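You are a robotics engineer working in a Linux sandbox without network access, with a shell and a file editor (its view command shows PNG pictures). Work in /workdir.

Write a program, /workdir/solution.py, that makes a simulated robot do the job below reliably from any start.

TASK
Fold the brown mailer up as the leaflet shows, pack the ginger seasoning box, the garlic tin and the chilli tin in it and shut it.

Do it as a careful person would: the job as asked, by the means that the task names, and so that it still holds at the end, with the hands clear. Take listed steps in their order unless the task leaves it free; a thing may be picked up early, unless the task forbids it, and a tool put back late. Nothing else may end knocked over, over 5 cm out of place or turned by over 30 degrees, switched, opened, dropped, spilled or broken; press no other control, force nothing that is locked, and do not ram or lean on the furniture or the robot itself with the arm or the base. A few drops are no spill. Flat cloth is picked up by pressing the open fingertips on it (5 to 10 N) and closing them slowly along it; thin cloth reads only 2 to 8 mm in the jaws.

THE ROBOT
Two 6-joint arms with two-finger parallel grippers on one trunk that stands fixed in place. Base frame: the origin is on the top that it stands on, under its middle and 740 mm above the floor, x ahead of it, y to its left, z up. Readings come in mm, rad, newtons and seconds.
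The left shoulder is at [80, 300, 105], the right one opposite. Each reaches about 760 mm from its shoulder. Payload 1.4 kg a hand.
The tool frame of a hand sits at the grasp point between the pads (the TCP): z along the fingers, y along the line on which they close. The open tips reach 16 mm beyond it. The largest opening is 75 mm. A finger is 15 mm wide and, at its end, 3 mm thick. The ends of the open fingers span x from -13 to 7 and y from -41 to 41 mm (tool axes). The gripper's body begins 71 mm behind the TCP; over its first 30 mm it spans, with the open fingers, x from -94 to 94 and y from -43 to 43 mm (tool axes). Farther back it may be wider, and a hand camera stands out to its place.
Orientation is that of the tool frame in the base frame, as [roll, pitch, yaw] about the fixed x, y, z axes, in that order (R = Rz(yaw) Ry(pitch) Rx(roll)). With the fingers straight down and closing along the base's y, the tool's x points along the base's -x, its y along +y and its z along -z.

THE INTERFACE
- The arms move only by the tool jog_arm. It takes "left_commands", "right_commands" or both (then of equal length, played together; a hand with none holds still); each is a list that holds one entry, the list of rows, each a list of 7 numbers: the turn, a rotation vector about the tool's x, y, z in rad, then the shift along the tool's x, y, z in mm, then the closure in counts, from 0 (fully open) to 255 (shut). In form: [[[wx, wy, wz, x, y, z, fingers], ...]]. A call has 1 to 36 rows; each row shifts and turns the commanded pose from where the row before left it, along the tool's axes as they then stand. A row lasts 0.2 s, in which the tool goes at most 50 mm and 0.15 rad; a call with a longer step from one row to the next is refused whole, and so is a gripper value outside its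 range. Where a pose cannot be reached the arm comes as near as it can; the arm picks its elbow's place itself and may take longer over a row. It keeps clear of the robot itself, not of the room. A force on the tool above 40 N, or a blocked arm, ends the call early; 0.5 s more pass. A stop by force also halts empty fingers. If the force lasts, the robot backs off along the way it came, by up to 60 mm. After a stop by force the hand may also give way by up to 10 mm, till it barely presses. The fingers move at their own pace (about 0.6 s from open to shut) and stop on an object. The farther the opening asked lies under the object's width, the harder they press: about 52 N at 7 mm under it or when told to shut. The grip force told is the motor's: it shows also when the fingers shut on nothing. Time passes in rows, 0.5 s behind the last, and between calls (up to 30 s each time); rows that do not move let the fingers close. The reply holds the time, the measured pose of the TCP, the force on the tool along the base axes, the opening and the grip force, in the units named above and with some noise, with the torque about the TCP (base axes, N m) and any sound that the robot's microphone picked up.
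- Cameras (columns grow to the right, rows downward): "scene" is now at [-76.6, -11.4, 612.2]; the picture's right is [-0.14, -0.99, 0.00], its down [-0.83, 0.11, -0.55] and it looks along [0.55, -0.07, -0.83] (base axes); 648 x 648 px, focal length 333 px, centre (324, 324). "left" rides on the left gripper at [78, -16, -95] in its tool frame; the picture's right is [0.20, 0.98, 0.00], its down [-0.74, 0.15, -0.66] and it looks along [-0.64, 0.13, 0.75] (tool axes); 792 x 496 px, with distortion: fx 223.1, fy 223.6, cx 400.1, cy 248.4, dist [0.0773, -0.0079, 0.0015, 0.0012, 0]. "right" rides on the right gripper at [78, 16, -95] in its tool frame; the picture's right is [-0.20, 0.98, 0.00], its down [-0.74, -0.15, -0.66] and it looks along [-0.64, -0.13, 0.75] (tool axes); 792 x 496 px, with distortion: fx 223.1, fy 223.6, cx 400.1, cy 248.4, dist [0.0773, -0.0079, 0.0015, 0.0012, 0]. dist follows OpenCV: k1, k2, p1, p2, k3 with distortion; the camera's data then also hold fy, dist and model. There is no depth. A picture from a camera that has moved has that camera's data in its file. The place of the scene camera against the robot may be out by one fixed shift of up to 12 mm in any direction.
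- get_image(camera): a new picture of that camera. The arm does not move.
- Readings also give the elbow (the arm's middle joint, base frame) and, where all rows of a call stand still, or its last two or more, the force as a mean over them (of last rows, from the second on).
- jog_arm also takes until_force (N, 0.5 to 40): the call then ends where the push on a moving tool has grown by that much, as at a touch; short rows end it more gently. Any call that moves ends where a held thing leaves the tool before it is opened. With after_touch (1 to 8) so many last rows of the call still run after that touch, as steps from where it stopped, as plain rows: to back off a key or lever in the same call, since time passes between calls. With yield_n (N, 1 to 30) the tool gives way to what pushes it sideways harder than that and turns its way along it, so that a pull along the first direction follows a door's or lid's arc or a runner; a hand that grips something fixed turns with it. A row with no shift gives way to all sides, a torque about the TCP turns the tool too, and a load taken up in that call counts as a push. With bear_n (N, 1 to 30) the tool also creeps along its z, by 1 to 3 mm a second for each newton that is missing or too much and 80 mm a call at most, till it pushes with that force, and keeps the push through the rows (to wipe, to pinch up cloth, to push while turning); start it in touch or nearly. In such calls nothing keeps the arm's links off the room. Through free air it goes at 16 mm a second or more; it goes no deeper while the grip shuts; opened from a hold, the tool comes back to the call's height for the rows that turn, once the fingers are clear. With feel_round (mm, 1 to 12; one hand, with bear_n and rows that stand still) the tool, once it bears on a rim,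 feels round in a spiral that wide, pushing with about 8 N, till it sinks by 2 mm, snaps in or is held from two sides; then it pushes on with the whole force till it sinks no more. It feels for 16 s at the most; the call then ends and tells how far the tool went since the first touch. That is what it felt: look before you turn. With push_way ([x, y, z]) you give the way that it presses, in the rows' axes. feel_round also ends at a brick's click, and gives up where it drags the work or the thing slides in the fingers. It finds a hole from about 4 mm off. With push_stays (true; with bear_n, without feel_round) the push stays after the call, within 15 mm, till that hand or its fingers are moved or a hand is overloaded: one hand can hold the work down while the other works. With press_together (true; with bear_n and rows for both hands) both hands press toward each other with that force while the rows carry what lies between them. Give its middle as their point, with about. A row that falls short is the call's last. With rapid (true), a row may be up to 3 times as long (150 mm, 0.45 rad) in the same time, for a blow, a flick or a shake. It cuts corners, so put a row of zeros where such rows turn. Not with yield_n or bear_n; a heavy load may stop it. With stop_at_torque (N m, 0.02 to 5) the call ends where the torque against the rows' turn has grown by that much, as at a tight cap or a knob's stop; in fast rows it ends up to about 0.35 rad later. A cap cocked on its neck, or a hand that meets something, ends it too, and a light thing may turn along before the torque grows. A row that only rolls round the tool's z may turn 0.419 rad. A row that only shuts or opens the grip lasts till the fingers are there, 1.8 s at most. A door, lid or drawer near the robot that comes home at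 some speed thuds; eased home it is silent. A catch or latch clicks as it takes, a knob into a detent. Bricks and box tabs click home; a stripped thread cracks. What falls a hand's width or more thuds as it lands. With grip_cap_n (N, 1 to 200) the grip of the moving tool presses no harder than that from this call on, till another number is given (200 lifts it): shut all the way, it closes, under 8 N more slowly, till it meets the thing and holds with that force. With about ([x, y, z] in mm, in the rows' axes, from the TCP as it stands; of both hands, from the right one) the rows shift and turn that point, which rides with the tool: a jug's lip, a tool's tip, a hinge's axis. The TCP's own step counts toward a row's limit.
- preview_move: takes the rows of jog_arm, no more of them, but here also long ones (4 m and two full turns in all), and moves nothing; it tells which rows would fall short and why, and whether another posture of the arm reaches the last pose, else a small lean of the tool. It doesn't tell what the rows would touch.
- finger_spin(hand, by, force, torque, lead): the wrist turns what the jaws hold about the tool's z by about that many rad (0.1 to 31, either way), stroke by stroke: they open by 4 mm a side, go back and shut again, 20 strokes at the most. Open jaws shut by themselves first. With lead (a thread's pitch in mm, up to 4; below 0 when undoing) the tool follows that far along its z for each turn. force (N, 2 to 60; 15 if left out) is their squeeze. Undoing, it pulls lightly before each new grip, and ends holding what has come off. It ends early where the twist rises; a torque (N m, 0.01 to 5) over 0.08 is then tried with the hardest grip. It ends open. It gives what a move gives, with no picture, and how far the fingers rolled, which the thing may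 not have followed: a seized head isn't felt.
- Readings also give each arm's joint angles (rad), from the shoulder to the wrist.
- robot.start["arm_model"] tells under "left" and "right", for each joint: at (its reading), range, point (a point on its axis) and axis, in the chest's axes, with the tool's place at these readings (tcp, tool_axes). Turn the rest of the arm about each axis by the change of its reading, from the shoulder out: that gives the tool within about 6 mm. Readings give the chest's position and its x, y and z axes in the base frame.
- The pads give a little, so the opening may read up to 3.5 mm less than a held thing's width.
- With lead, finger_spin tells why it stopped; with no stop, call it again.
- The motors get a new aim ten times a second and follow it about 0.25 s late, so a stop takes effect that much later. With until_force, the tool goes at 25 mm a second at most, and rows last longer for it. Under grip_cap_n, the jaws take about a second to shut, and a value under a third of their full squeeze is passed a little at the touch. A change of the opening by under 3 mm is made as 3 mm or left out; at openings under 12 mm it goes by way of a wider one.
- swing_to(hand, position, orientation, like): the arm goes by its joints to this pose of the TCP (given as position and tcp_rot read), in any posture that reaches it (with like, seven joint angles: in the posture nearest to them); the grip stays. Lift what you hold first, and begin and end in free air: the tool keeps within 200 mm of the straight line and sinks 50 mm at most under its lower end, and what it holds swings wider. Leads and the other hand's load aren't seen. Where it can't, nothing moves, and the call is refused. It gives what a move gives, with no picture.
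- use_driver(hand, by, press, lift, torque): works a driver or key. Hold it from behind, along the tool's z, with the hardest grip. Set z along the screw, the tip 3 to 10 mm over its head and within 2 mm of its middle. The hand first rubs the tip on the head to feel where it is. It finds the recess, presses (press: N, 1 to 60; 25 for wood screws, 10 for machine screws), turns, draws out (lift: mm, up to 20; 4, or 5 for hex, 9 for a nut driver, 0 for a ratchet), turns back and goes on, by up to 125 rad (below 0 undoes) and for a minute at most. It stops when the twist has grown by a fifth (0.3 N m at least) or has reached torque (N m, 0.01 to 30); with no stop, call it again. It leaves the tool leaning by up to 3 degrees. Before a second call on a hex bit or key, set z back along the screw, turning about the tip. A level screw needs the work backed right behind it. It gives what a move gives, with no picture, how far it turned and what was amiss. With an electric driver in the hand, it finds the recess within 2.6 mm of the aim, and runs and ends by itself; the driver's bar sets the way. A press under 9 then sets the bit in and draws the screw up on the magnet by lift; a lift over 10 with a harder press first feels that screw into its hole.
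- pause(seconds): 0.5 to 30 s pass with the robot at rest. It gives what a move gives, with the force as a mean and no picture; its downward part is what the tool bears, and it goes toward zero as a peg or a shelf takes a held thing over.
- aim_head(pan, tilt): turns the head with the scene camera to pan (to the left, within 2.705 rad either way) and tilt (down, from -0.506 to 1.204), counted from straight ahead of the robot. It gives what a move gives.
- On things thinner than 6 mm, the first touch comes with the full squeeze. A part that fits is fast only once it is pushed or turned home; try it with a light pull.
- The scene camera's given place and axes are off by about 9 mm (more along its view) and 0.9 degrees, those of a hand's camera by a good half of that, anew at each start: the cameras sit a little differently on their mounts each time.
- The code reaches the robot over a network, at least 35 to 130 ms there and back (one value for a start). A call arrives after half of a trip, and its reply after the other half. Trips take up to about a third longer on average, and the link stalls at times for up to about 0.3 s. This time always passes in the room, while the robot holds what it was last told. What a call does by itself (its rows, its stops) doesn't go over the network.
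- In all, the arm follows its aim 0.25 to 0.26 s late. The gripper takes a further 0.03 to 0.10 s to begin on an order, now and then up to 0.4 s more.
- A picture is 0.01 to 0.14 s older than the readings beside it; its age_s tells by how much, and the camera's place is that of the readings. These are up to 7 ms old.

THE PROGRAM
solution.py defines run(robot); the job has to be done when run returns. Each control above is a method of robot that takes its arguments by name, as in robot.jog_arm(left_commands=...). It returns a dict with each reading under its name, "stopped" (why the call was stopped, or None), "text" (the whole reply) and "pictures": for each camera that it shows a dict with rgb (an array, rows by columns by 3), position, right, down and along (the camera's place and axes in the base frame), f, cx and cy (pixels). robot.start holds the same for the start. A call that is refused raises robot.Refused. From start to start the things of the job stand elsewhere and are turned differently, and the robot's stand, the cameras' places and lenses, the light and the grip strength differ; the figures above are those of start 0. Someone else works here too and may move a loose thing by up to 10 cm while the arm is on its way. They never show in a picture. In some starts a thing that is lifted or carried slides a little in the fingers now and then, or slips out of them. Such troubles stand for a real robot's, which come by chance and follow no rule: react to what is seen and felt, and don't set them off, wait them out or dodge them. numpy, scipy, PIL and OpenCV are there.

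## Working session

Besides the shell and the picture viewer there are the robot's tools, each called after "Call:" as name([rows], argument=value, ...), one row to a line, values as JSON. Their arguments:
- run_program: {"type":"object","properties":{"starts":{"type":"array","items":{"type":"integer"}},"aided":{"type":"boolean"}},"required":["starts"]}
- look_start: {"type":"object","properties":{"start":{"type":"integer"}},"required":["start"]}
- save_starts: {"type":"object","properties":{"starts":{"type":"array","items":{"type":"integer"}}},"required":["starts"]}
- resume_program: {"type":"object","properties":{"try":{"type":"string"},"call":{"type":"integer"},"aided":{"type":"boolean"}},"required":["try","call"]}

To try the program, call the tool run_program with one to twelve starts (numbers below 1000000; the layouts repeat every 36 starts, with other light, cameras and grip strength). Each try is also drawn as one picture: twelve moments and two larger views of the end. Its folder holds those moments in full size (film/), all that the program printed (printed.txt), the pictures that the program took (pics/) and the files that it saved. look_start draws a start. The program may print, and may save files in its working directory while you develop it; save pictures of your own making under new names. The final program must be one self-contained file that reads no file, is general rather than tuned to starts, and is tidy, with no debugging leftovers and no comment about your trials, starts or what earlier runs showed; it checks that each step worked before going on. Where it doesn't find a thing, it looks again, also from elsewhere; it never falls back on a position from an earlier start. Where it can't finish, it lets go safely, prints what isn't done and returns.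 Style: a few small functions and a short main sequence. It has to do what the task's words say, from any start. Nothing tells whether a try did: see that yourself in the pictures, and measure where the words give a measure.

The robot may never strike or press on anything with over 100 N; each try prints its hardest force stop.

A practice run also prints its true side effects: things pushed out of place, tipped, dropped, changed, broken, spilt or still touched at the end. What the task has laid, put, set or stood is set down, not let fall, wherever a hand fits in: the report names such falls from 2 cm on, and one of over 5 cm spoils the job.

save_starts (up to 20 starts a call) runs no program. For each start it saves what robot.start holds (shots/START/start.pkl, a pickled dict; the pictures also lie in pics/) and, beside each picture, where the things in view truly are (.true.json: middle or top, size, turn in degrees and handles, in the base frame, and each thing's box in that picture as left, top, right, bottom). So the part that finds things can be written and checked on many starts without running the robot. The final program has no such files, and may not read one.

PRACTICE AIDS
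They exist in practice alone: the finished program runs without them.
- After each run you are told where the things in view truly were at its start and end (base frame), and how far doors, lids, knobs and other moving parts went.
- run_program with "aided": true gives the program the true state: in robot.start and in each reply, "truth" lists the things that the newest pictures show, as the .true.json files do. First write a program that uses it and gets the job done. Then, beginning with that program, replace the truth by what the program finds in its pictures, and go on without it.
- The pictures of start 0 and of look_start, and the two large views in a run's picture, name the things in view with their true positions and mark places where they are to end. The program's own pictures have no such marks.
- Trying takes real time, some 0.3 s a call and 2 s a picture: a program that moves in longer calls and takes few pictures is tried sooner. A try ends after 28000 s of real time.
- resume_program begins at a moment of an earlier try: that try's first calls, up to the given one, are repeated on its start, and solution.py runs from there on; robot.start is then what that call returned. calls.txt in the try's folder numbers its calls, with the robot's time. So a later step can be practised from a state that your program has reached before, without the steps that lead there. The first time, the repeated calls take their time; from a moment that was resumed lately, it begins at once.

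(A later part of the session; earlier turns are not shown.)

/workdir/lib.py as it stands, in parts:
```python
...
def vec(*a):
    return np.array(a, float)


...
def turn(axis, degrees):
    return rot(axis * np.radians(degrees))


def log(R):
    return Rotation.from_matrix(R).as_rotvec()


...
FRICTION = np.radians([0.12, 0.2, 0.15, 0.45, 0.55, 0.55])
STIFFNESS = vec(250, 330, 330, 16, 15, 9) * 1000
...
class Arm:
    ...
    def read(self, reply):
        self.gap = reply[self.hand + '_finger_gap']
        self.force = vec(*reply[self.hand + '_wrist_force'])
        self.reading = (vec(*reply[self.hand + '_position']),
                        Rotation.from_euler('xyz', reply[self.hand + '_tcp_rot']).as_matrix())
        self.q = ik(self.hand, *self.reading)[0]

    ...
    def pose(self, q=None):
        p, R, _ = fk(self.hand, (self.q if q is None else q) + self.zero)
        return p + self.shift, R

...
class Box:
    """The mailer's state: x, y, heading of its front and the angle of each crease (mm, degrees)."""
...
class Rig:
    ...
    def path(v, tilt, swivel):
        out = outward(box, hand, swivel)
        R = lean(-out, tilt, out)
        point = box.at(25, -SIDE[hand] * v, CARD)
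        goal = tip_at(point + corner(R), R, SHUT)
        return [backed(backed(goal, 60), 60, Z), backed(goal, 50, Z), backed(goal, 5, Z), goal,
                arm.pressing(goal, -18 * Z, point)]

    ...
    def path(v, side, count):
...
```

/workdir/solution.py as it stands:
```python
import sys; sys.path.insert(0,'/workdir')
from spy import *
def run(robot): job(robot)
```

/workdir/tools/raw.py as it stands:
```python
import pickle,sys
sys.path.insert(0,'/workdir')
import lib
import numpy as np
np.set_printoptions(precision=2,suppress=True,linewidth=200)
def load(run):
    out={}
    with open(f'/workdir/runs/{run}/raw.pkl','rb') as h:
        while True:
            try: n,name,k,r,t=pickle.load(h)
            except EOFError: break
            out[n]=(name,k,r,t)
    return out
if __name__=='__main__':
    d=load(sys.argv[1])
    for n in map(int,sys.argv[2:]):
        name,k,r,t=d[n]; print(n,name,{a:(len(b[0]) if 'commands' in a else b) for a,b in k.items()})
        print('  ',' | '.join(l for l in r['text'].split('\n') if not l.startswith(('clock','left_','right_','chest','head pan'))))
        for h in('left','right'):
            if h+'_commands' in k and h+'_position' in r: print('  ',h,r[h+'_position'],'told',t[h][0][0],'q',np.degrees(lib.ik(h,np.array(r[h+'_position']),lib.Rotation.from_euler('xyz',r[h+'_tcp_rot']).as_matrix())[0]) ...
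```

```bash
cd /workdir && grep -v TEXT runs/046_start68/log.txt | cut -c1-220 | sed -n '/MARK raise_walls/,$p'
```

```text
#189 t=264 MARK raise_walls | T(292,-84,2)179 fr=53
#192 lever L(296,120,71) e(-1,0,0) F(0,-1,0) g75  | T(292,-84,2)179 fr=53
#193 lever L(296,120,5) e(-1,0,-1) F(0,0,2) g75  | T(292,-84,2)179 fr=53
#194 lever L(297,124,-5) e(-4,-8,6) F(-1,2,19) g75  | T(292,-84,2)179 fr=53
#195 lever L(297,122,-5) e(-5,-10,5) F(1,0,22) g57  | T(291,-79,2)179 fr=53
#196 lever L(298,111,17) e(-13,28,25) F(1,2,17) g57  | T(291,-80,2)179 fr=53 in-=38
#197 lever L(298,123,83) e(1,1,0) F(0,0,-1) g75  | T(291,-82,2)179 fr=53 in-=13
#201 t=287 LOOK s25 0.92 d(2,1,0) in-:14/13 | T(291,-82,2)179 fr?53 in-=13
#204 lever R(291,-284,73) e(3,0,1) F(-2,0,0) g75  | T(291,-82,2)179 fr=53 in-=13
#205 lever R(290,-282,6) e(2,1,0) F(0,0,1) g75  | T(291,-82,2)179 fr=53 in-=13
#206 lever R(288,-283,4) e(0,1,-1) F(1,-1,0) g75  | T(291,-82,2)179 fr=53 in-=13
#207 lever R(289,-283,5) e(0,0,0) F(1,0,0) g75  | T(291,-82,2)179 fr=53 in-=13
#208 lever R(289,-287,-2) e(-7,6,7) F(1,0,22) g75  | T(291,-82,2)179 fr=53 in-=13
#209 lever R(289,-285,-2) e(-7,8,7) F(0,0,22) g61  | T(291,-85,2)179 fr=52 in-=13
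#210 lever R(288,-271,23) e(-15,-26,28) F(-1,0,17) g52  | T(291,-83,2)179 fr=52 in+=48 in-=13
#211 lever R(289,-289,85) e(0,-5,2) F(0,0,-1) g73  | T(291,-83,2)179 fr=52 in+=19 in-=13
#215 t=312 LOOK s25 0.90 d(1,1,0) in+:19/19 | T(291,-83,2)179 fr?52 in+=19 in-=13
#218 fold_back R(236,-138,110) e(0,-2,0) F(0,0,2) g0  | T(291,-83,2)179 fr=52 in+=19 in-=13
#219 fold_back R(266,-110,14) e(0,-4,1) F(0,0,1) g0  | T(291,-83,2)179 fr=52 in+=19 in-?13
#220 fold_back R(267,-108,11) e(0,-1,-2) F(0,0,0) g0  | T(291,-83,2)179 fr=52 in+=19 in-?13
#221 fold_back R(263,-112,-2) e(29,25,24) F(-9,-9,33) g0  | T(292,-82,2)179 fr=52 in+=19 in-?13
#223 fold_back L(443,88,76) e(1,-1,-1) F(-2,-1,1) g70  | T(292,-82,2)179 fr=52 in+=19 in-=13
#224 fold_back L(437,-9,15) e(-3,1,-2) F(-2,1,0) g70  | T(292,-82,2)179 fr=52 in+?19 in-?13 wi-=3
#225 fold_back L(314,5,80) e(5,1,0) F(3,-1,1) g21  | T(293,-82,2)179 fr=52 ba=108 li=4 in+?19 in-?13 wi-=3
#226 fold_back L(328,3,86) e(14,-1,3) F(0,0,0) g2  | T(293,-82,2)179 fr=52 ba=106 li=-4 in+?19 in-?13 wi-=-3
#227 fold_back L(318,2,83) e(20,-3,7) F(1,6,5) g2  | T(293,-82,2)179 fr=52 ba=112 li=-7 in+?19 in-?13 wi-=-8
#228 fold_back L(316,4,81) e(16,-7,12) F(2,4,9) g2  | T(293,-82,2)179 fr=52 ba=115 li=-9 in+?19 in-?13 wi-=-8
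#229 fold_back R(269,-105,13) e(2,2,2) F(-1,-1,-1) g0  | T(292,-82,2)179 fr=52 ba=115 li=-9 in+?19 in-?13 wi-=-8
#230 fold_back R(237,-133,133) e(6,7,5) F(0,0,-2) g0  | T(288,-82,2)178 fr?52 ba=113 li=-7 in+?19 in-=13 wi-=-7
#233 fold_back L(275,0,53) e(50,-75,80) F(0,3,9) g3 STOP stopped in row 29 (left hand): the force on the tool passed  | T(284,-87,1)176 fr=51 ba=142 li=-7 in+=19 be-=-19 in-=13 wi-=-20
#234 fold_back L(340,1,87) e(-5,-2,-4) F(-2,0,6) g2  | T(282,-87,3)179 t1 fr?51 ba=92 in+=19 be-=-6 in-=13
#235 fold_back L(347,112,77) e(-3,5,-13) F(-1,0,-1) g50  | T(282,-87,2)179 fr?51 ba?92 in+=19 be-=-6 in-=13 wi-=-4
#239 t=366 LOOK s25 0.90 d(1,1,0) ba:79/92 li:-0/1 be+:-7/-6 be-:-5/-6 | T(282,-87,2)179 fr?51 ba?92 be+=-6 in+=19 be-?-6 in-=13 wi-=-4
#241 grip_front L(199,-26,110) e(-5,5,-11) F(0,0,1) g40  | T(282,-87,2)179 fr=51 ba=78 be+?-6 in+=19 be-=-6 in-?13 wi-=-4
#242 grip_front L(195,-22,21) e(-9,9,-10) F(0,1,1) g40  | T(282,-87,2)179 fr=51 ba=78 be+?-6 in+=19 be-=-6 in-=13 wi-?-4
#243 grip_front L(201,-22,23) e(-4,9,-8) F(1,1,0) g40  | T(282,-87,2)179 fr=51 ba=78 be+?-6 in+=19 be-=-6 in-=13 wi-?-4
#244 grip_front L(203,-21,23) e(-2,10,-8) F(-1,-2,0) g40  | T(282,-87,2)179 fr=51 ba=78 be+?-6 in+=19 be-=-6 in-=13 wi-?-4
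#245 grip_front L(203,-20,24) e(-1,11,-7) F(0,0,-1) g40  | T(282,-87,2)179 fr=51 ba=78 be+?-6 in+=19 be-=-6 in-=13 wi-=-4
#246 grip_front L(206,-22,28) e(1,10,-3) F(1,0,1) g2  | T(281,-89,2)179 fr=51 ba=77 be+?-6 in+=19 be-=-6 in-=13 wi-=-4
#247 grip_front L(196,-19,28) e(-1,9,-3) F(1,-2,0) g2  | T(272,-85,2)179 fr=53 ba=76 be+?-6 in+=19 be-=-6 in-=13 wi-=-4
#248 tilt_front L(212,-19,30) e(7,-10,7) F(-4,5,17) g2  | T(275,-86,2)180 fr=78 ba=75 be+?-6 in+=19 be-=-6 in-=13 wi-=-4
#249 t=386 LOOK s25 0.93 d(1,2,-1)  | T(275,-86,2)180 fr=78 ba=75 be+?-6 in+=19 be-=-6 in-=13 wi-=-4
#252 fold_front_ear R(183,-213,95) e(-1,1,0) F(1,-1,1) g0  | T(275,-86,2)180 fr=78 ba=75 be+?-6 in+=19 be-=-6 in-=13 wi-?-4
#254 fold_front_ear R(225,-149,32) e(2,0,-1) F(0,-1,0) g27  | T(280,-83,2)182 fr=78 ba?75 fe+=157 be+=-6 in+=19 be-=-6 in-=13 wi-?-4
#255 fold_front_ear R(238,-186,116) e(2,2,0) F(-1,0,-1) g58  | T(280,-84,2)182 fr=78 ba=74 fe+=92 be+?-6 in+?19 be-=-6 in-=13 wi-?-4
#259 t=404 LOOK s25 0.86 d(1,2,0) fe+:90/92 | T(280,-84,2)182 fr=78 ba=74 fe+=92 be+?-6 in+=19 be-=-6 in-=13 wi-=-4
#262 fold_back_ear R(378,-271,46) e(1,0,-1) F(-2,1,1) g0  | T(280,-84,2)182 fr=78 ba?74 fe+?92 be+=-6 in+=19 be-=-6 in-=13 wi-?-4
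#264 fold_back_ear R(318,-144,22) e(-2,0,-1) F(-1,0,1) g0  | T(280,-85,2)182 fr=78 ba=68 fe+=92 be+=143 in+?19 be-?-6 in-?13 wi-?-4
#265 fold_back_ear R(313,-268,60) e(2,0,-2) F(-2,2,0) g0  | T(280,-85,2)182 fr=78 ba?68 fe+=92 be+=84 in+=19 be-?-6 in-=13 wi-?-4
#269 t=430 LOOK s25 0.85 d(1,2,-1) ba:65/64 be+:81/84 | T(280,-85,2)182 fr=78 ba=64 fe+=92 be+?84 in+=19 be-=-6 in-=13 wi-=-4
#270 release_front L(221,-31,121) e(7,2,-8) F(-1,-1,-2) g41  | T(286,-87,2)181 fr=53 ba=67 fe+=92 be+?84 in+=19 be-=-6 in-=13 wi-=-4
#273 t=438 LOOK s25 0.95 d(1,2,0) fr:53/53 | T(286,-87,2)181 fr?53 ba?67 fe+=92 be+=84 in+=19 be-?-6 in-=13 wi-?-4
#275 grip_front R(208,-140,123) e(0,-1,1) F(1,0,1) g40  | T(286,-87,2)181 fr=53 ba=67 fe+=92 be+=84 in+=19 be-?-6 in-?13 wi-?-4
#276 grip_front R(207,-141,34) e(-1,-2,1) F(0,0,2) g40  | T(299,-85,2)182 fr=40 ba=68 fe+=92 be+=84 in+=19 be-?-6 in-?13 wi-?-4
#277 grip_front R(212,-138,39) e(4,1,6) F(-1,0,2) g2  | T(298,-83,2)182 fr=51 ba=68 fe+=92 be+=84 in+=19 be-?-6 in-?13 wi-?-4
#278 grip_front R(203,-130,39) e(4,2,6) F(1,-1,1) g2  | T(291,-77,2)181 fr=50 ba=67 fe+=92 be+=84 in+=19 be-?-6 in-=13 wi-?-4
#279 tilt_front R(223,-128,44) e(22,18,18) F(-4,-8,20) g2  | T(297,-75,2)180 fr=72 ba=67 fe+=92 be+=84 in+=19 be-?-6 in-?13 wi-?-4
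#280 t=452 LOOK s25 0.94 d(0,2,0)  | T(297,-75,2)180 fr=73 ba=67 fe+=92 be+=84 in+=19 be-?-6 in-?13 wi-?-4
#283 fold_front_ear L(200,64,82) e(-5,5,-7) F(0,-1,1) g0  | T(297,-75,2)180 fr=73 ba=67 fe+=92 be+=84 in+=19 be-?-6 in-=13 wi-?-4
#285 fold_front_ear L(235,4,22) e(-6,12,-11) F(-1,2,0) g27  | T(297,-75,2)180 fr=72 ba=67 fe+=92 be+=84 in+?19 fe-=160 be-=-6 in-=13 wi-?-4
#286 fold_front_ear L(252,34,108) e(-2,2,-9) F(0,1,-1) g58  | T(297,-74,2)180 fr=72 ba?67 fe+=92 be+=84 in+?19 fe-=94 be-=-6 in-=13 wi-=-4
#290 t=472 LOOK s25 0.83 d(0,1,0) fe-:93/94 | T(298,-74,2)180 fr=72 ba=67 fe+=92 be+=84 in+=18 fe-=94 be-?-6 in-?13 wi-?-4
#293 fold_back_ear L(376,127,27) e(-12,8,-16) F(-1,-1,1) g0  | T(298,-74,2)180 fr=72 ba=67 fe+=92 be+=84 in+?18 fe-?94 be-=-6 in-=13 wi-=-4
#294 fold_back_ear L(370,74,-2) e(42,87,-28) F(-2,0,0) g0 STOP stopped in row 8 (left hand): the force on the tool passed i | T(298,-74,2)180 fr=72 ba?67 fe+=92 be+=84 in+?18 fe-=94 be-=-4 in-=13 wi-=-4
#295 fold_back_ear L(372,57,-3) e(42,-59,-66) F(-1,1,1) g0 STOP stopped in row 8 (right hand): the force on the tool passed  | T(297,-83,2)177 t1 fr=75 ba?67 fe+=92 be+=84 in+?18 fe-=94 be-=-8 in-=13 wi-=-4
#299 t=485 LOOK s25 0.84 d(1,2,0) ba:76/75 be-:-3/-8 | T(300,-79,2)178 fr=73 ba=75 fe+=92 be+=84 in+=18 fe-=94 be-?-8 in-?13 wi-?-4
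#302 fold_back_ear L(391,112,46) e(-3,-1,-2) F(-4,0,1) g0  | T(300,-78,2)178 fr=72 ba=75 fe+=92 be+=84 in+?18 fe-?94 be-=-6 in-=13 wi-=-4
#304 fold_back_ear L(329,-16,24) e(-10,1,-1) F(-2,2,0) g0  | T(300,-75,2)179 fr=72 ba=68 fe+=92 be+=84 in+?18 fe-=94 be-=136 in-=13 wi-=-4
#305 fold_back_ear L(333,108,62) e(2,0,1) F(1,0,-2) g0  | T(300,-75,2)180 fr=72 ba?68 fe+=92 be+=84 in+?18 fe-=94 be-=80 in-=13 wi-=-4
#309 t=510 LOOK s25 0.84 d(0,1,-1) ba:67/65 be-:77/80 | T(300,-75,2)180 fr=72 ba=65 fe+=92 be+=84 in+=18 fe-=94 be-?80 in-?13 wi-?-4
#309 t=510 MARK roll_sides | T(300,-75,2)180 fr=72 ba=65 fe+=92 be+=84 in+=18 fe-=94 be-?80 in-?13 wi-?-4
#312 raise_back L(427,119,105) e(-2,-2,-1) F(0,0,0) g0  | T(300,-75,2)180 fr=72 ba=65 fe+=92 be+=84 in+=18 fe-=94 be-=80 in-=13 wi-=-4
#313 raise_back L(349,24,106) e(-3,0,1) F(4,0,1) g0  | T(300,-74,7)180 t6 fr=77 ba=92 li=4 fe+=92 be+=84 in+?18 fe-=94 be-=80 in-?13
#314 raise_back L(412,103,91) e(-3,-2,0) F(0,0,-1) g0  | T(300,-74,2)180 fr=72 ba=78 li?4 fe+=92 be+=84 in+?18 fe-=94 be-=80 in-=13 wi-=-4
#318 t=525 LOOK s25 0.83 d(1,2,0) ba:80/78 | T(300,-74,2)180 fr=72 ba=78 fe+=92 be+=84 in+=18 fe-=94 be-?80 in-?13 wi-?-4
#321 raise_back L(405,123,120) e(-3,-1,0) F(-1,-1,-1) g0  | T(301,-74,2)180 fr=71 ba=78 fe+=92 be+=84 in+=18 fe-=94 be-=79 in-=13 wi-=-4
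#322 raise_back L(351,25,106) e(-2,-1,1) F(5,0,1) g0  | T(300,-73,6)180 t4 fr=76 ba=92 li=5 fe+=92 be+=84 in+?18 fe-=94 be-=79 in-?13
#323 raise_back L(412,105,92) e(-2,-2,1) F(3,0,0) g0  | T(301,-73,2)180 fr=71 ba=78 li?5 fe+=92 be+=84 in+?18 fe-=94 be-=79 in-=13 wi-=-4
#327 t=539 LOOK s25 0.83 d(0,1,0) ba:79/78 | T(301,-73,2)180 fr=71 ba=78 fe+=92 be+=84 in+=18 fe-=94 be-?79 in-?13 wi-?-4
#330 raise_back L(405,123,119) e(-3,-2,1) F(-4,0,-1) g0  | T(301,-73,2)180 fr=71 ba=78 fe+=92 be+=84 in+=18 fe-=94 be-=79 in-=13 wi-=-4
#331 raise_back L(350,27,106) e(-2,1,0) F(5,0,0) g0  | T(301,-72,6)180 t4 fr=76 ba=92 li=4 fe+=92 be+=84 in+?18 fe-=94 be-=79 in-?13
#332 raise_back L(412,106,90) e(-2,-2,-1) F(1,0,-1) g0  | T(301,-72,2)180 fr=71 ba=78 li?4 fe+=92 be+=84 in+?18 fe-=94 be-=79 in-=13 wi-=-4
#336 t=554 LOOK s25 0.85 d(1,1,0) ba:79/78 | T(301,-72,2)180 fr=71 ba=78 fe+=92 be+=84 in+=18 fe-=94 be-?79 in-?13 wi-?-4
#336 t=554 FAILED the back will not fold | T(301,-72,2)180 fr=71 ba=78 fe+=92 be+=84 in+=18 fe-=94 be-?79 in-?13 wi-?-4
#336 t=554 MARK failed | T(301,-72,2)180 fr=71 ba=78 fe+=92 be+=84 in+=18 fe-=94 be-?79 in-?13 wi-?-4
```

```bash
cd /workdir && grep -v TEXT runs/042_start20/log.txt | cut -c1-200 | sed -n 1,28p; python3 tools/raw.py 046_start68 228 233 234;  python3 - <<'E'
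import sys; sys.path.insert(0,'/workdir/tools'); sys.path.insert(0,'/workdir')
from raw import *
d=load('046_start68'); name,k,r,t=d[233]
print(np.array(k['left_commands'][0])[:,3:6].round(1).tolist())
E
```

```text
#147 lever L(241,274,155) e(-1,-1,1) F(0,1,1) g74 R(242,-262,154) e(0,0,0) F(2,2,0) g73  | T(266,8,2)179 fr?62 in+=10 in-=11
#148 back R(212,-48,110) e(0,0,0) F(1,1,1) g0  | T(266,8,2)179 fr=62 in+=10 in-=11
#149 back R(241,-19,12) e(-1,0,-1) F(0,0,1) g0  | T(266,8,2)179 fr=62 in+=10 in-=11
#150 back R(238,-25,-2) e(20,30,23) F(-5,-7,26) g0  | T(266,8,2)179 fr=61 in+=10 in-=11
#151 back L(415,181,76) e(0,2,-3) F(2,2,0) g70  | T(266,8,2)179 fr=61 in+=10 in-=11
#152 back L(409,81,18) e(-4,1,-1) F(2,1,-2) g70  | T(266,8,2)179 fr=61 in+?10 in-?11 wi-=4
#153 back L(290,93,82) e(6,1,1) F(4,2,1) g21  | T(267,8,2)179 fr=61 ba=108 li=4 in+?10 in-?11 wi-=4
#154 back L(304,94,85) e(15,2,1) F(2,-2,1) g2  | T(267,9,2)179 fr=61 ba=105 li=-3 in+?10 in-?11 wi-=-2
#155 back L(292,93,81) e(19,0,4) F(0,7,8) g2  | T(267,9,2)179 fr=61 ba=113 li=-8 in+?10 in-?11 wi-=-7
#156 back L(291,94,80) e(15,-4,9) F(-2,8,12) g2  | T(267,9,2)179 fr=61 ba=115 li=-10 in+?10 in-?11 wi-=-8
#157 back R(243,-19,11) e(1,-1,0) F(-1,-1,0) g0  | T(266,7,2)179 fr=61 ba=115 li=-10 in+?10 in-?11 wi-=-8
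#158 back R(207,-51,130) e(1,2,2) F(0,1,-1) g0  | T(263,6,2)178 fr?61 ba=112 li=-7 in+?10 in-=11 wi-=-8
#159 back R(242,-261,155) e(0,0,0) F(0,0,0) g75  | T(263,5,2)179 fr=61 ba=112 li=-7 in+?10 in-=11 wi-=-8
#161 back L(242,95,34) e(38,-50,47) F(1,-5,15) g4  | T(259,4,2)177 fr=61 ba=157 li=-23 in+=10 be-=-58 in-=11 wi-=-22
#162 back L(322,94,88) e(2,2,-2) F(-2,-1,-1) g2  | T(284,3,3)186 t1 fr=61 ba=99 li=-6 in+=10 be-=-29 in-=11 wi-=-4
#163 back L(326,195,90) e(2,0,-1) F(-1,-2,-1) g50  | T(283,3,2)186 fr?61 ba?99 li=-6 in+=10 be-=-29 in-=11 wi-=-6
#164 back L(242,273,155) e(0,-1,1) F(0,0,-2) g74  | T(283,3,2)186 fr?61 ba?99 li?-6 in+=10 be-=-29 in-=11 wi-=-6
#167 back R(246,-266,154) e(0,0,-1) F(-1,0,0) g75  | T(283,3,2)186 fr?61 ba?99 li?-6 in+=10 be-=-29 in-=11 wi-=-6
#169 t=376 MARK back | T(283,3,2)186 fr?61 ba?99 li?-6 in+=10 be-=-29 in-=11 wi-=-6
#170 grip L(204,45,125) e(1,1,0) F(1,-1,0) g40  | T(283,3,2)186 fr=61 ba=91 li=-6 in+=10 be-=-29 in-=11 wi-=-6
#171 grip L(205,47,35) e(1,2,0) F(-1,0,1) g40  | T(283,3,2)186 fr=61 ba=91 li=-6 in+=10 be-=-29 in-=11 wi-=-6
#172 grip L(205,46,35) e(1,2,0) F(-1,0,2) g2  | T(284,3,2)186 fr=60 ba=90 li=-6 in+=10 be-=-29 in-=11 wi-=-6
#173 grip L(216,46,37) e(13,-17,12) F(-2,-1,13) g2  | T(286,1,2)187 fr=77 ba=89 li=-6 in+=10 be-=-29 in-=11 wi-=-6
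#176 fe R(214,-143,94) e(-1,-1,-1) F(1,2,1) g0  | T(286,1,2)186 fr=77 ba=89 li?-6 in+=10 be-=-29 in-=11 wi-?-6
#178 fe R(245,-75,32) e(1,-3,0) F(0,-1,1) g27  | T(290,4,2)189 fr=77 ba=88 li?-6 fe+=152 be+=-29 in+=10 be-=-29 in-?11 wi-?-6
#179 fe R(264,-107,116) e(2,2,1) F(0,0,-1) g61  | T(290,4,2)188 fr=77 ba=88 li?-6 fe+=89 be+=-29 in+?10 be-=-29 in-?11 wi-?-6
#180 fe R(249,-269,154) e(0,0,0) F(0,-1,-1) g75  | T(290,4,2)188 fr=77 ba=88 li=-7 fe+=89 be+?-29 in+=10 be-=-29 in-=11 wi-=-6
#184 be R(417,-158,52) e(1,0,-1) F(-3,0,0) g0  | T(290,4,2)188 fr=77 ba=88 li?-7 fe+?89 be+=-29 in+=10 be-=-29 in-=11 wi-?-6
228 jog_arm {'left_commands': 2}
   left joints allow a turn about the tool's z of: [1.047, -3.142]
   left [307.3, 13.6, 105.7] told [292.37  21.9   88.56] q [ 32.5  -4.7 133.4   2.9  38.4 -52.9] aim [ 32.9  -4.3 133.4   7.9  38.3 -51.4] F [1.6, 3.5, 9.2] [0.05, -0.21, 0.14]
233 jog_arm {'left_commands': 36}
   left joints allow a turn about the tool's z of: [0.698, -3.491] | stops so far: 1, the hardest at 41 N | stopped in row 29 (left hand): the force on the tool passed its limit at 41 N (the readings are from after the stop); the commanded pose is now the measured one
   left [264.2, 8.1, 80.7] told [216.69  81.95  -7.95] q [ 42.5 -13.1 149.4  -9.5  48.9 -75.3] aim [ 42.8 -10.8 151.7  11.7  57.5 -68.2] F [-0.5, 2.8, 8.6] [-0.1, -0.18, 0.13]
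234 jog_arm {'right_commands': 20, 'left_commands': 20}
   left joints allow a turn about the tool's z of: [1.396, -2.793] | right joints allow a turn about the tool's z of: [3.491, -0.873] | stops so far: 1, the hardest at 41 N
   left [330.2, 12.1, 111.3] told [333.43  14.46 114.98] q [ 29.6  -0.6 130.2  -1.8  37.1 -37.4] aim [ 29.7  -1.7 130.2  -1.8  39.3 -36.8] F [-1.8, 0.0, 6.3] [0.06, -0.04, -0.02]
   right [258.2, -348.5, 168.5] told [ 257.03 -347.64  168.51] q [-10.3 -13.3 105.2  83.5  81.2 -59.7] aim [-10.3 -13.8 105.4  83.7  81.6 -59.2] F [0.7, 0.5, 0.8] [0.0, -0.07, -0.02]
[[-3.6, 0.8, 0.5], [0.8, -1.5, 0.3], [0.8, -1.5, 0.3], [0.8, -1.6, 0.3], [0.7, -1.6, 0.3], [0.7, -1.6, 0.3], [0.6, -1.6, 0.3], [0.6, -1.6, 0.3], [0.6, -1.7, 0.3], [0.5, -1.7, 0.3], [4.7, -8.7, 0.3], [3.2, -5.6, 0.7], [3.1, -5.6, 0.8], [3.0, -5.7, 0.9], [2.6, -5.0, 1.0], [4.0, -6.8, 0.0], [3.8, -6.2, 0.2], [3.8, -6.1, 0.4], [3.8, -6.1, 0.5], [4.1, -6.3, 0.8], [4.6, -6.7, 1.3], [4.2, -6.3, 1.2], [3.0, -5.7, -0.1], [3.4, -6.1, 0.4], [3.8, -6.5, 0.9], [4.2, -6.9, 1.4], [3.9, -6.5, 1.3], [0.0, 0.0, -0.0], [0.0, 0.0, 0.0], [0.0, 0.0, 0.0], [0.0, 0.0, 0.0], [0.0, 0.0, 0.0], [0.0, 0.0, 0.0], [0.0, 0.0, 0.0], [0.0, 0.0, 0.0], [0.0, 0.0, 0.0]]
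```

```bash
cd /workdir && python3 - <<'E'
import sys; sys.path.insert(0,'/workdir/tools'); sys.path.insert(0,'/workdir')
from raw import *
from lib import *
import spy
for run,mark,ns,st in(('046_start68','mark_failed.pkl',(228,233),(284,-87,176)),('042_start20','mark_back.pkl',(156,160,161),(259,4,177))):
    d=load(run); m=pickle.load(open(f'runs/{run}/{mark}','rb'))[0]; arm=m['arms']['left']; print(run,arm.error)
    b=Box(*st); Rb=turn(Z,st[2])
    for n in ns:
        name,k,r,t=d[n]; arm.read(r); p,R=arm.pose(); f=lambda x:(Rb.T@(p+R@vec(*x)-b.middle)).round(0)
        print(n,'tip',f((0,0,16)),'cam',f((78,-16,-95)),'plate',f((5,45,-60)),f((5,-45,-60)),f((-90,45,-60)),f((-90,-45,-60)),'z',(Rb.T@R[:,2]).round(2),'x',(Rb.T@R[:,0]).round(2))
        print('   dq',np.degrees(t['left'][1]-arm.q).round(1),'q',np.degrees(arm.q).round(0),'F',r['left_wrist_force'],r['left_wrist_torque'])
E
ls runs/046_start68 runs/046_start68/film
```

```text
046_start68 [-0.   0.2  0.1  3.8  0.9 -0.9 -0.2  0.8 -1.8 -4.1 -0.7  3.8 -0.1  0.3 -0.1]
228 tip [-26. -93.  81.] cam [ -28. -228.   60.] plate [ -69. -158.  122.] [  18. -167.  100.] [ -45. -116.  203.] [  42. -125.  182.] z [-0.   0.9 -0.5] x [-0.3 -0.4 -0.9]
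   dq [ 0.4  0.4  0.   5.  -0.1  1.5] q [ 33.  -5. 133.   3.  38. -53.] F [1.6, 3.5, 9.2] [0.05, -0.21, 0.14]
233 tip [ 15. -86.  53.] cam [ -24. -217.   53.] plate [ -17. -139.  117.] [  47. -168.   60.] [  51. -102.  173.] [ 114. -132.  116.] z [-0.1  0.9 -0.5] x [-0.7 -0.4 -0.6]
   dq [ 0.3  2.2  2.3 21.2  8.6  7. ] q [ 42. -13. 149.  -9.  49. -75.] F [-0.5, 2.8, 8.6] [-0.1, -0.18, 0.13]
042_start20 [-0.3  0.8 -0.6  0.9 -0.1 -4.3  0.1  1.3 -0.  -7.9  4.9  7.3  0.4 -0.4  0. ]
156 tip [-27. -91.  80.] cam [ -30. -227.   61.] plate [ -71. -156.  121.] [  16. -165.  101.] [ -47. -113.  202.] [  40. -122.  182.] z [-0.   0.9 -0.5] x [-0.2 -0.5 -0.9]
   dq [0.5 0.2 0.4 3.9 1.  1.1] q [ 16. -12. 138.  30.  31. -74.] F [-1.5, 8.3, 11.7] [-0.07, -0.25, 0.11]
160 tip [ 19. -88.  39.] cam [ -16. -220.   42.] plate [ -14. -139.  103.] [  53. -169.   50.] [ 50. -99. 161.] [ 117. -129.  108.] z [-0.1  0.8 -0.5] x [-0.7 -0.4 -0.6]
   dq [-0.4  1.1  1.2 15.  11.6  5.6] q [ 24. -28. 158.  16.  40. -90.] F [-4.6, 3.3, 24.8] [-0.86, -0.67, -0.3]
161 tip [ 22. -90.  34.] cam [ -14. -222.   38.] plate [ -12. -141.   98.] [  55. -171.   47.] [  51. -100.  156.] [ 118. -130.  105.] z [-0.   0.8 -0.6] x [-0.7 -0.4 -0.6]
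   dq [-0.4  0.6  1.  14.3 11.1  6.2] q [ 24. -27. 158.  17.  40. -91.] F [1.3, -4.8, 15.3] [-0.85, -0.55, -0.32]
runs/046_start68:
calls.txt
film
film.png
log.txt
mark_failed.pkl
mark_lay_out.pkl
mark_make_room.pkl
mark_raise_walls.pkl
mark_roll_sides.pkl
pics
printed.txt
raw.pkl
solution.py
v

runs/046_start68/film:
00_0s.png
01_34s.png
02_81s.png
03_105s.png
04_141s.png
05_193s.png
06_287s.png
07_366s.png
08_430s.png
09_472s.png
10_525s.png
11_554s.png
```

```bash
cd /workdir && for s in 42 36; do echo == $s; grep -v TEXT runs/046_start$s/log.txt | sed 's/ | T(.*//' | cut -c1-150 | sed -n '/MARK make_room/,$p' | head -34; done; echo == 68;  grep -v TEXT runs/046_start68/log.txt | cut -c1-150 | sed -n '/MARK make_room/,/MARK raise_walls/p' | grep -v "lever"
```

```text
== 42
#71 t=74 MARK make_room
#72 FIND find_table_edge  434.0 gi(379,46,17)93 ga(289,41,17)93 ch(199,35,17)93 B(289,41,4)93
#73 FIND find_goods garlic ('(286,40,8)', 180) gi(379,46,17)93 ga(289,41,17)93 ch(199,35,17)93 B(289,41,4)93
#77 FIND find_board  ('(290,40,8)', 4) gi(379,46,17)93 ga(289,41,17)93 ch(199,35,17)93 B(289,41,4)93
#80 drag_board L(291,39,78) e(1,-1,0) F(-1,1,0) g75 
#81 drag_board L(291,39,12) e(1,-1,-1) F(0,0,1) g75 
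#82 drag_board L(290,41,10) e(0,1,-3) F(2,-2,0) g75 
#83 drag_board L(290,40,11) e(0,0,-2) F(0,0,-2) g75 
#84 drag_board L(293,42,5) e(-1,0,4) F(1,-1,8) g75 
#85 drag_board L(319,266,3) e(-1,-2,1) F(0,0,-1) g75 
#86 drag_board L(316,261,78) e(1,-1,0) F(0,-1,-1) g75 
#90 FIND find_board  None gi(385,144,17)90 ga(283,181,17)124 ch(205,145,17)90 B(295,145,4)90
#94 FIND find_board  None gi(385,144,17)90 ga(283,181,17)124 ch(205,145,17)90 B(295,145,4)90
#98 FIND find_board  None gi(385,144,17)90 ga(283,181,17)124 ch(205,145,17)90 B(295,145,4)90
#98 t=100 FAILED the board is not to be seen
#98 t=100 MARK failed
== 36
#69 t=73 MARK make_room
#70 FIND find_table_edge  436.0 gi(303,116,17)104 ga(216,94,17)104 ch(128,72,17)104 B(216,94,4)104
#71 FIND find_goods garlic ('(215,93,8)', 90) gi(303,116,17)104 ga(216,94,17)104 ch(128,72,17)104 B(216,94,4)104
#75 FIND find_board  ('(215,97,8)', 14) gi(303,116,17)104 ga(216,94,17)104 ch(128,72,17)104 B(216,94,4)104
#78 drag_board L(215,97,77) e(0,0,-1) F(0,-1,1) g75 
#79 drag_board L(215,97,12) e(0,0,-1) F(-1,0,0) g75 
#80 drag_board L(217,100,4) e(-2,1,1) F(0,2,8) g75 
#81 drag_board L(314,283,5) e(-6,-7,2) F(-3,-2,2) g75 
#82 drag_board L(316,283,77) e(1,-1,-1) F(0,0,-1) g75 
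#86 FIND find_board  ('(287,253,8)', 14) gi(375,272,17)104 ga(288,250,17)104 ch(200,229,17)104 B(288,250,4)104
#89 drag_board L(286,251,76) e(-1,-2,-2) F(0,1,0) g75 
#90 drag_board L(286,250,11) e(-1,-3,-2) F(0,0,2) g75 
#91 drag_board L(288,252,12) e(1,-1,-1) F(-1,0,0) g75 
#92 drag_board L(290,257,4) e(-1,3,1) F(1,0,0) g75 
#93 drag_board L(322,291,3) e(-1,2,1) F(-2,-1,0) g75 
#94 drag_board L(317,287,79) e(2,2,1) F(1,0,-1) g75 
#98 FIND find_board  ('(287,253,8)', 14) gi(376,272,17)104 ga(288,259,17)111 ch(201,230,17)104 B(289,251,4)104
#101 drag_board L(286,252,77) e(-1,-1,-1) F(0,0,2) g75 
#102 drag_board L(286,252,12) e(-1,0,-1) F(-1,0,2) g75 
#103 drag_board L(289,255,3) e(-2,0,0) F(0,1,3) g75 
#104 drag_board L(315,286,4) e(-8,-2,1) F(-3,-1,3) g75 
#105 drag_board L(316,284,77) e(1,-1,-1) F(1,-1,-1) g75 
#109 FIND find_board  ('(299,265,8)', 12) gi(384,278,17)102 ga(296,267,17)109 ch(209,241,17)102 B(297,259,4)102
#112 drag_board L(299,263,78) e(0,-2,0) F(0,1,0) g75 
#113 drag_board L(300,263,13) e(1,-2,0) F(-1,0,1) g75 
#114 drag_board L(299,264,13) e(0,-1,0) F(0,0,1) g75 
#115 drag_board L(300,268,3) e(-2,2,0) F(0,0,7) g75 
#116 drag_board L(310,285,3) e(-13,-2,1) F(-4,-3,4) g75 
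#117 drag_board L(315,285,76) e(0,0,-2) F(1,-1,-1) g75 
#121 FIND find_board  ('(299,269,8)', 12) gi(386,284,17)101 ga(298,273,17)108 ch(211,249,17)101 B(299,266,4)101
#121 t=129 FAILED the board will not slide
#121 t=129 MARK failed
== 68
#75 t=81 MARK make_room | T(206,-220,2)1 
#76 FIND find_table_edge  386.0 gi(222,102,17)-21 ga(254,186,17)-21 ch(286,270,17)-21 B(254,186,4)-21
#77 FIND find_goods garlic ('(254,185,8)', 45) gi(222,102,17)-21 ga(254,186,17)-21 ch(286,270,17)-21 B(254,186,4)-21
#81 FIND find_board  ('(254,189,8)', 68) gi(222,102,17)-21 ga(254,186,17)-21 ch(286,270,17)-21 B(254,186,4)-21
#84 drag_board L(252,188,77) e(-2,-1,-1) F(0,0,1) g75  | T(206,-220,2)1 
#85 drag_board L(253,187,12) e(-1,-2,-1) F(0,1,2) g75  | T(206,-220,2)1 
#86 drag_board L(254,188,12) e(0,-1,-1) F(0,-1,0) g75  | T(206,-220,2)1 
#87 drag_board L(250,187,4) e(-1,1,1) F(-1,1,5) g75  | T(206,-220,2)1 
#88 drag_board L(306,338,3) e(-5,-4,1) F(-6,-3,11) g75  | T(206,-220,2)1 
#89 drag_board L(317,344,79) e(2,2,1) F(1,-1,-1) g75  | T(206,-220,2)1 
#93 FIND find_board  ('(307,334,8)', 68) gi(278,242,17)-21 ga(310,326,17)-21 ch(342,410,17)-21 B(310,326,4)-21
#95 make_room L(311,297,288) e(-1,-3,-1) F(-1,0,-2) g75  | T(206,-220,2)1 
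#95 t=108 MARK lay_out | T(206,-220,2)1 
#108 t=133 LOOK s25 0.98 d(3,-1,-1) fr:21/20 | T(204,-221,2)1 fr=20
#119 t=154 LOOK s25 0.97 d(3,-1,0) fr:32/32 | T(205,-221,2)1 fr=32
#130 t=171 LOOK s25 0.94 d(3,-1,0) fr:53/52 | T(201,-223,2)2 fr=52
#133 carry R(287,-250,82) e(2,1,2) F(1,0,2) g59  | T(201,-223,2)2 fr=52
#134 carry R(287,-250,13) e(2,0,2) F(0,-1,0) g59  | T(201,-223,2)2 fr=52
#135 carry R(285,-250,10) e(0,1,0) F(0,-1,1) g59  | T(201,-223,2)2 fr=52
#136 carry R(259,-249,11) e(-2,2,1) F(0,-1,5) g2  | T(198,-221,2)3 fr=89
#138 carry R(225,-53,13) e(-1,-3,1) F(1,5,10) g2  | T(280,-84,2)180 fr=89
#139 carry R(200,-49,109) e(-1,1,-1) F(0,-1,-2) g58  | T(292,-84,2)179 fr=53
#141 t=202 LOOK s25 0.94 d(3,0,0) fr:53/53 | T(292,-84,2)179 fr=53
#144 lay_out L(312,297,290) e(1,-3,1) F(1,0,1) g75 R(312,-303,288) e(1,-3,0) F(0,1,-2) g75  | T(292,-84,2)179 fr=53
#189 t=264 CAL [293.1 -82.4 178.9] [-0.   0.2  0.1  3.8  0.9 -0.9 -0.2  0.8 -1.8 -4.1 -0.7  3.8 -0.1  0.3 -0.1] [-0.2  0.5 -1.  -0.6  0.3  5.2  0.2 -0
#189 t=264 MARK raise_walls | T(292,-84,2)179 fr=53
```

```bash
cd /workdir && python3 - <<'E'
import sys; sys.path.insert(0,'/workdir/tools'); sys.path.insert(0,'/workdir')
from raw import *
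from lib import *
import spy,glob
def wrench(arm,aim):
    p,R=arm.pose(); tip=p+R[:,2]*16
    J=np.array([np.r_[(a+A[:,2]*16-tip),log(A@R.T)*100] for a,A in map(arm.pose,arm.q+1e-4*np.eye(6))])*1e4
    tau=STIFFNESS*(aim-arm.q); w=1/(STIFFNESS*FRICTION)
    A=np.vstack([J*w[:,None],np.c_[np.zeros((3,3)),np.eye(3)]/3]); 
    return np.linalg.lstsq(A,np.r_[tau*w,0,0,0],rcond=None)[0]
for run,mark,ns in(('046_start68','mark_failed.pkl',(221,227,228,233)),('042_start20','mark_back.pkl',(150,156,160,161))):
    d=load(run); m=pickle.load(open(f'runs/{run}/{mark}','rb'))[0]
    for n in ns:
        name,k,r,t=d[n]; h='left' if 'left_commands' in k else 'right'; arm=m['arms'][h]; arm.read(r)
        print(run,n,h,wrench(arm,t[h][1]),r[h+'_wrist_force'])
E
grep -n "def fold_back" -A32 runs/042_start20/solution.py | head -50; grep -h "back L" runs/036_start20/log.txt runs/034_start20/log.txt| cut -c1-170
```

```text
046_start68 221 right [ -3.4  -1.6 -10.9  -1.   -0.5  -0.4] [-8.7, -9.2, 32.6]
046_start68 227 left [-6.1  3.6  0.2 -0.4 -0.3 -1.4] [1.4, 5.5, 4.9]
046_start68 228 left [-4.2 -0.8 -4.3  3.3  0.1  0.2] [1.6, 3.5, 9.2]
046_start68 233 left [  3.5 -10.6 -42.2   0.9   1.1   2. ] [-0.5, 2.8, 8.6]
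042_start20 150 right [ -1.6  -1.1 -12.5  -0.9  -0.1  -0.8] [-4.6, -6.6, 26.3]
042_start20 156 left [-4.2 -4.8 -7.2  2.1 -0.6 -0.1] [-1.5, 8.3, 11.7]
042_start20 160 left [ -4.3  17.  -15.6   2.1   1.   -0.4] [-4.6, 3.3, 24.8]
042_start20 161 left [ -5.4  18.5 -10.8   3.3   1.5   1.2] [1.3, -4.8, 15.3]
#151 back L(415,181,78) e(0,2,-1) F(1,-1,1) g70  | T(266,9,2)179 fr=61 in+=10 in-=11
#152 back L(409,81,18) e(-4,1,-1) F(2,1,-2) g70  | T(266,9,2)179 fr=61 in+?10 in-?11 wi-=4
#153 back L(290,94,82) e(6,2,1) F(3,3,1) g21  | T(267,9,2)179 fr=61 ba=108 li=4 in+?10 in-?11 wi-=3
#154 back L(303,94,85) e(15,2,1) F(2,-2,0) g2  | T(267,9,2)179 fr=61 ba=106 li=-3 in+?10 in-?11 wi-=-2
#155 back L(292,93,81) e(19,0,4) F(1,6,7) g2  | T(267,9,2)179 fr=61 ba=113 li=-8 in+?10 in-?11 wi-=-7
#156 back L(291,94,80) e(15,-4,9) F(0,9,13) g2  | T(267,9,2)179 fr=61 ba=115 li=-11 in+?10 in-?11 wi-=-8
#161 back L(248,94,46) e(25,-36,38) F(-1,0,16) g3  | T(258,4,2)177 fr=61 ba=148 li=-19 in+=10 be-=-28 in-=11 wi-=-18
#162 back L(322,94,89) e(2,1,-2) F(-2,-1,-1) g2  | T(279,3,3)184 t1 fr=61 ba=97 li=-3 in+=10 be-=-11 in-=11 wi-=-2
#163 back L(325,195,89) e(1,0,-2) F(-2,-1,0) g50  | T(278,3,2)184 fr?61 ba?97 li=-4 in+=10 be-=-11 in-=11 wi-=-4
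#164 back L(243,274,155) e(1,-1,0) F(0,1,-2) g75 R(242,-261,155) e(0,1,1) F(-1,-1,1) g75  | T(278,3,2)184 fr?61 ba?97 li?-4 in+=10 be-=-11 in-=11 wi-=-4
#151 back L(416,181,77) e(1,2,-1) F(-2,-2,0) g70  | T(266,8,2)179 fr=62 in+=10 in-=11
#152 back L(409,81,17) e(-5,1,-2) F(1,0,-1) g70  | T(266,8,2)179 fr=61 in+?10 in-?11 wi-=3
#153 back L(290,93,82) e(6,1,2) F(3,2,1) g21  | T(267,8,2)179 fr=61 ba=107 li=4 in+?10 in-?11 wi-=3
#154 back L(304,94,85) e(15,1,2) F(5,-1,1) g2  | T(266,9,2)179 fr=61 ba=105 li=-3 in+?10 in-?11 wi-=-2
#155 back L(292,93,81) e(19,0,4) F(1,6,7) g2  | T(266,9,2)179 fr=61 ba=113 li=-8 in+?10 in-?11 wi-=-7
#156 back L(290,94,80) e(15,-4,9) F(-1,8,14) g2  | T(266,9,2)179 fr=61 ba=115 li=-11 in+?10 in-?11 wi-=-8
#161 back L(259,91,61) e(11,-15,19) F(-2,3,10) g3  | T(257,4,2)177 fr=61 ba=136 li=-11 in+?10 be-=-2 in-=11 wi-=-15
#162 back L(325,94,89) e(3,2,-2) F(-2,-1,-1) g2  | T(272,4,3)183 t1 fr=61 ba=90 li=2 in+=10 in-=11
#163 back L(328,195,89) e(4,0,-2) F(-1,-1,0) g50  | T(272,4,2)183 fr?61 ba?90 in+=10 in-=11
#164 back L(242,274,154) e(0,-1,0) F(0,2,-2) g75 R(242,-261,154) e(1,1,0) F(0,0,0) g75  | T(272,4,2)183 fr?61 ba?90 in+=10 in-=11
```

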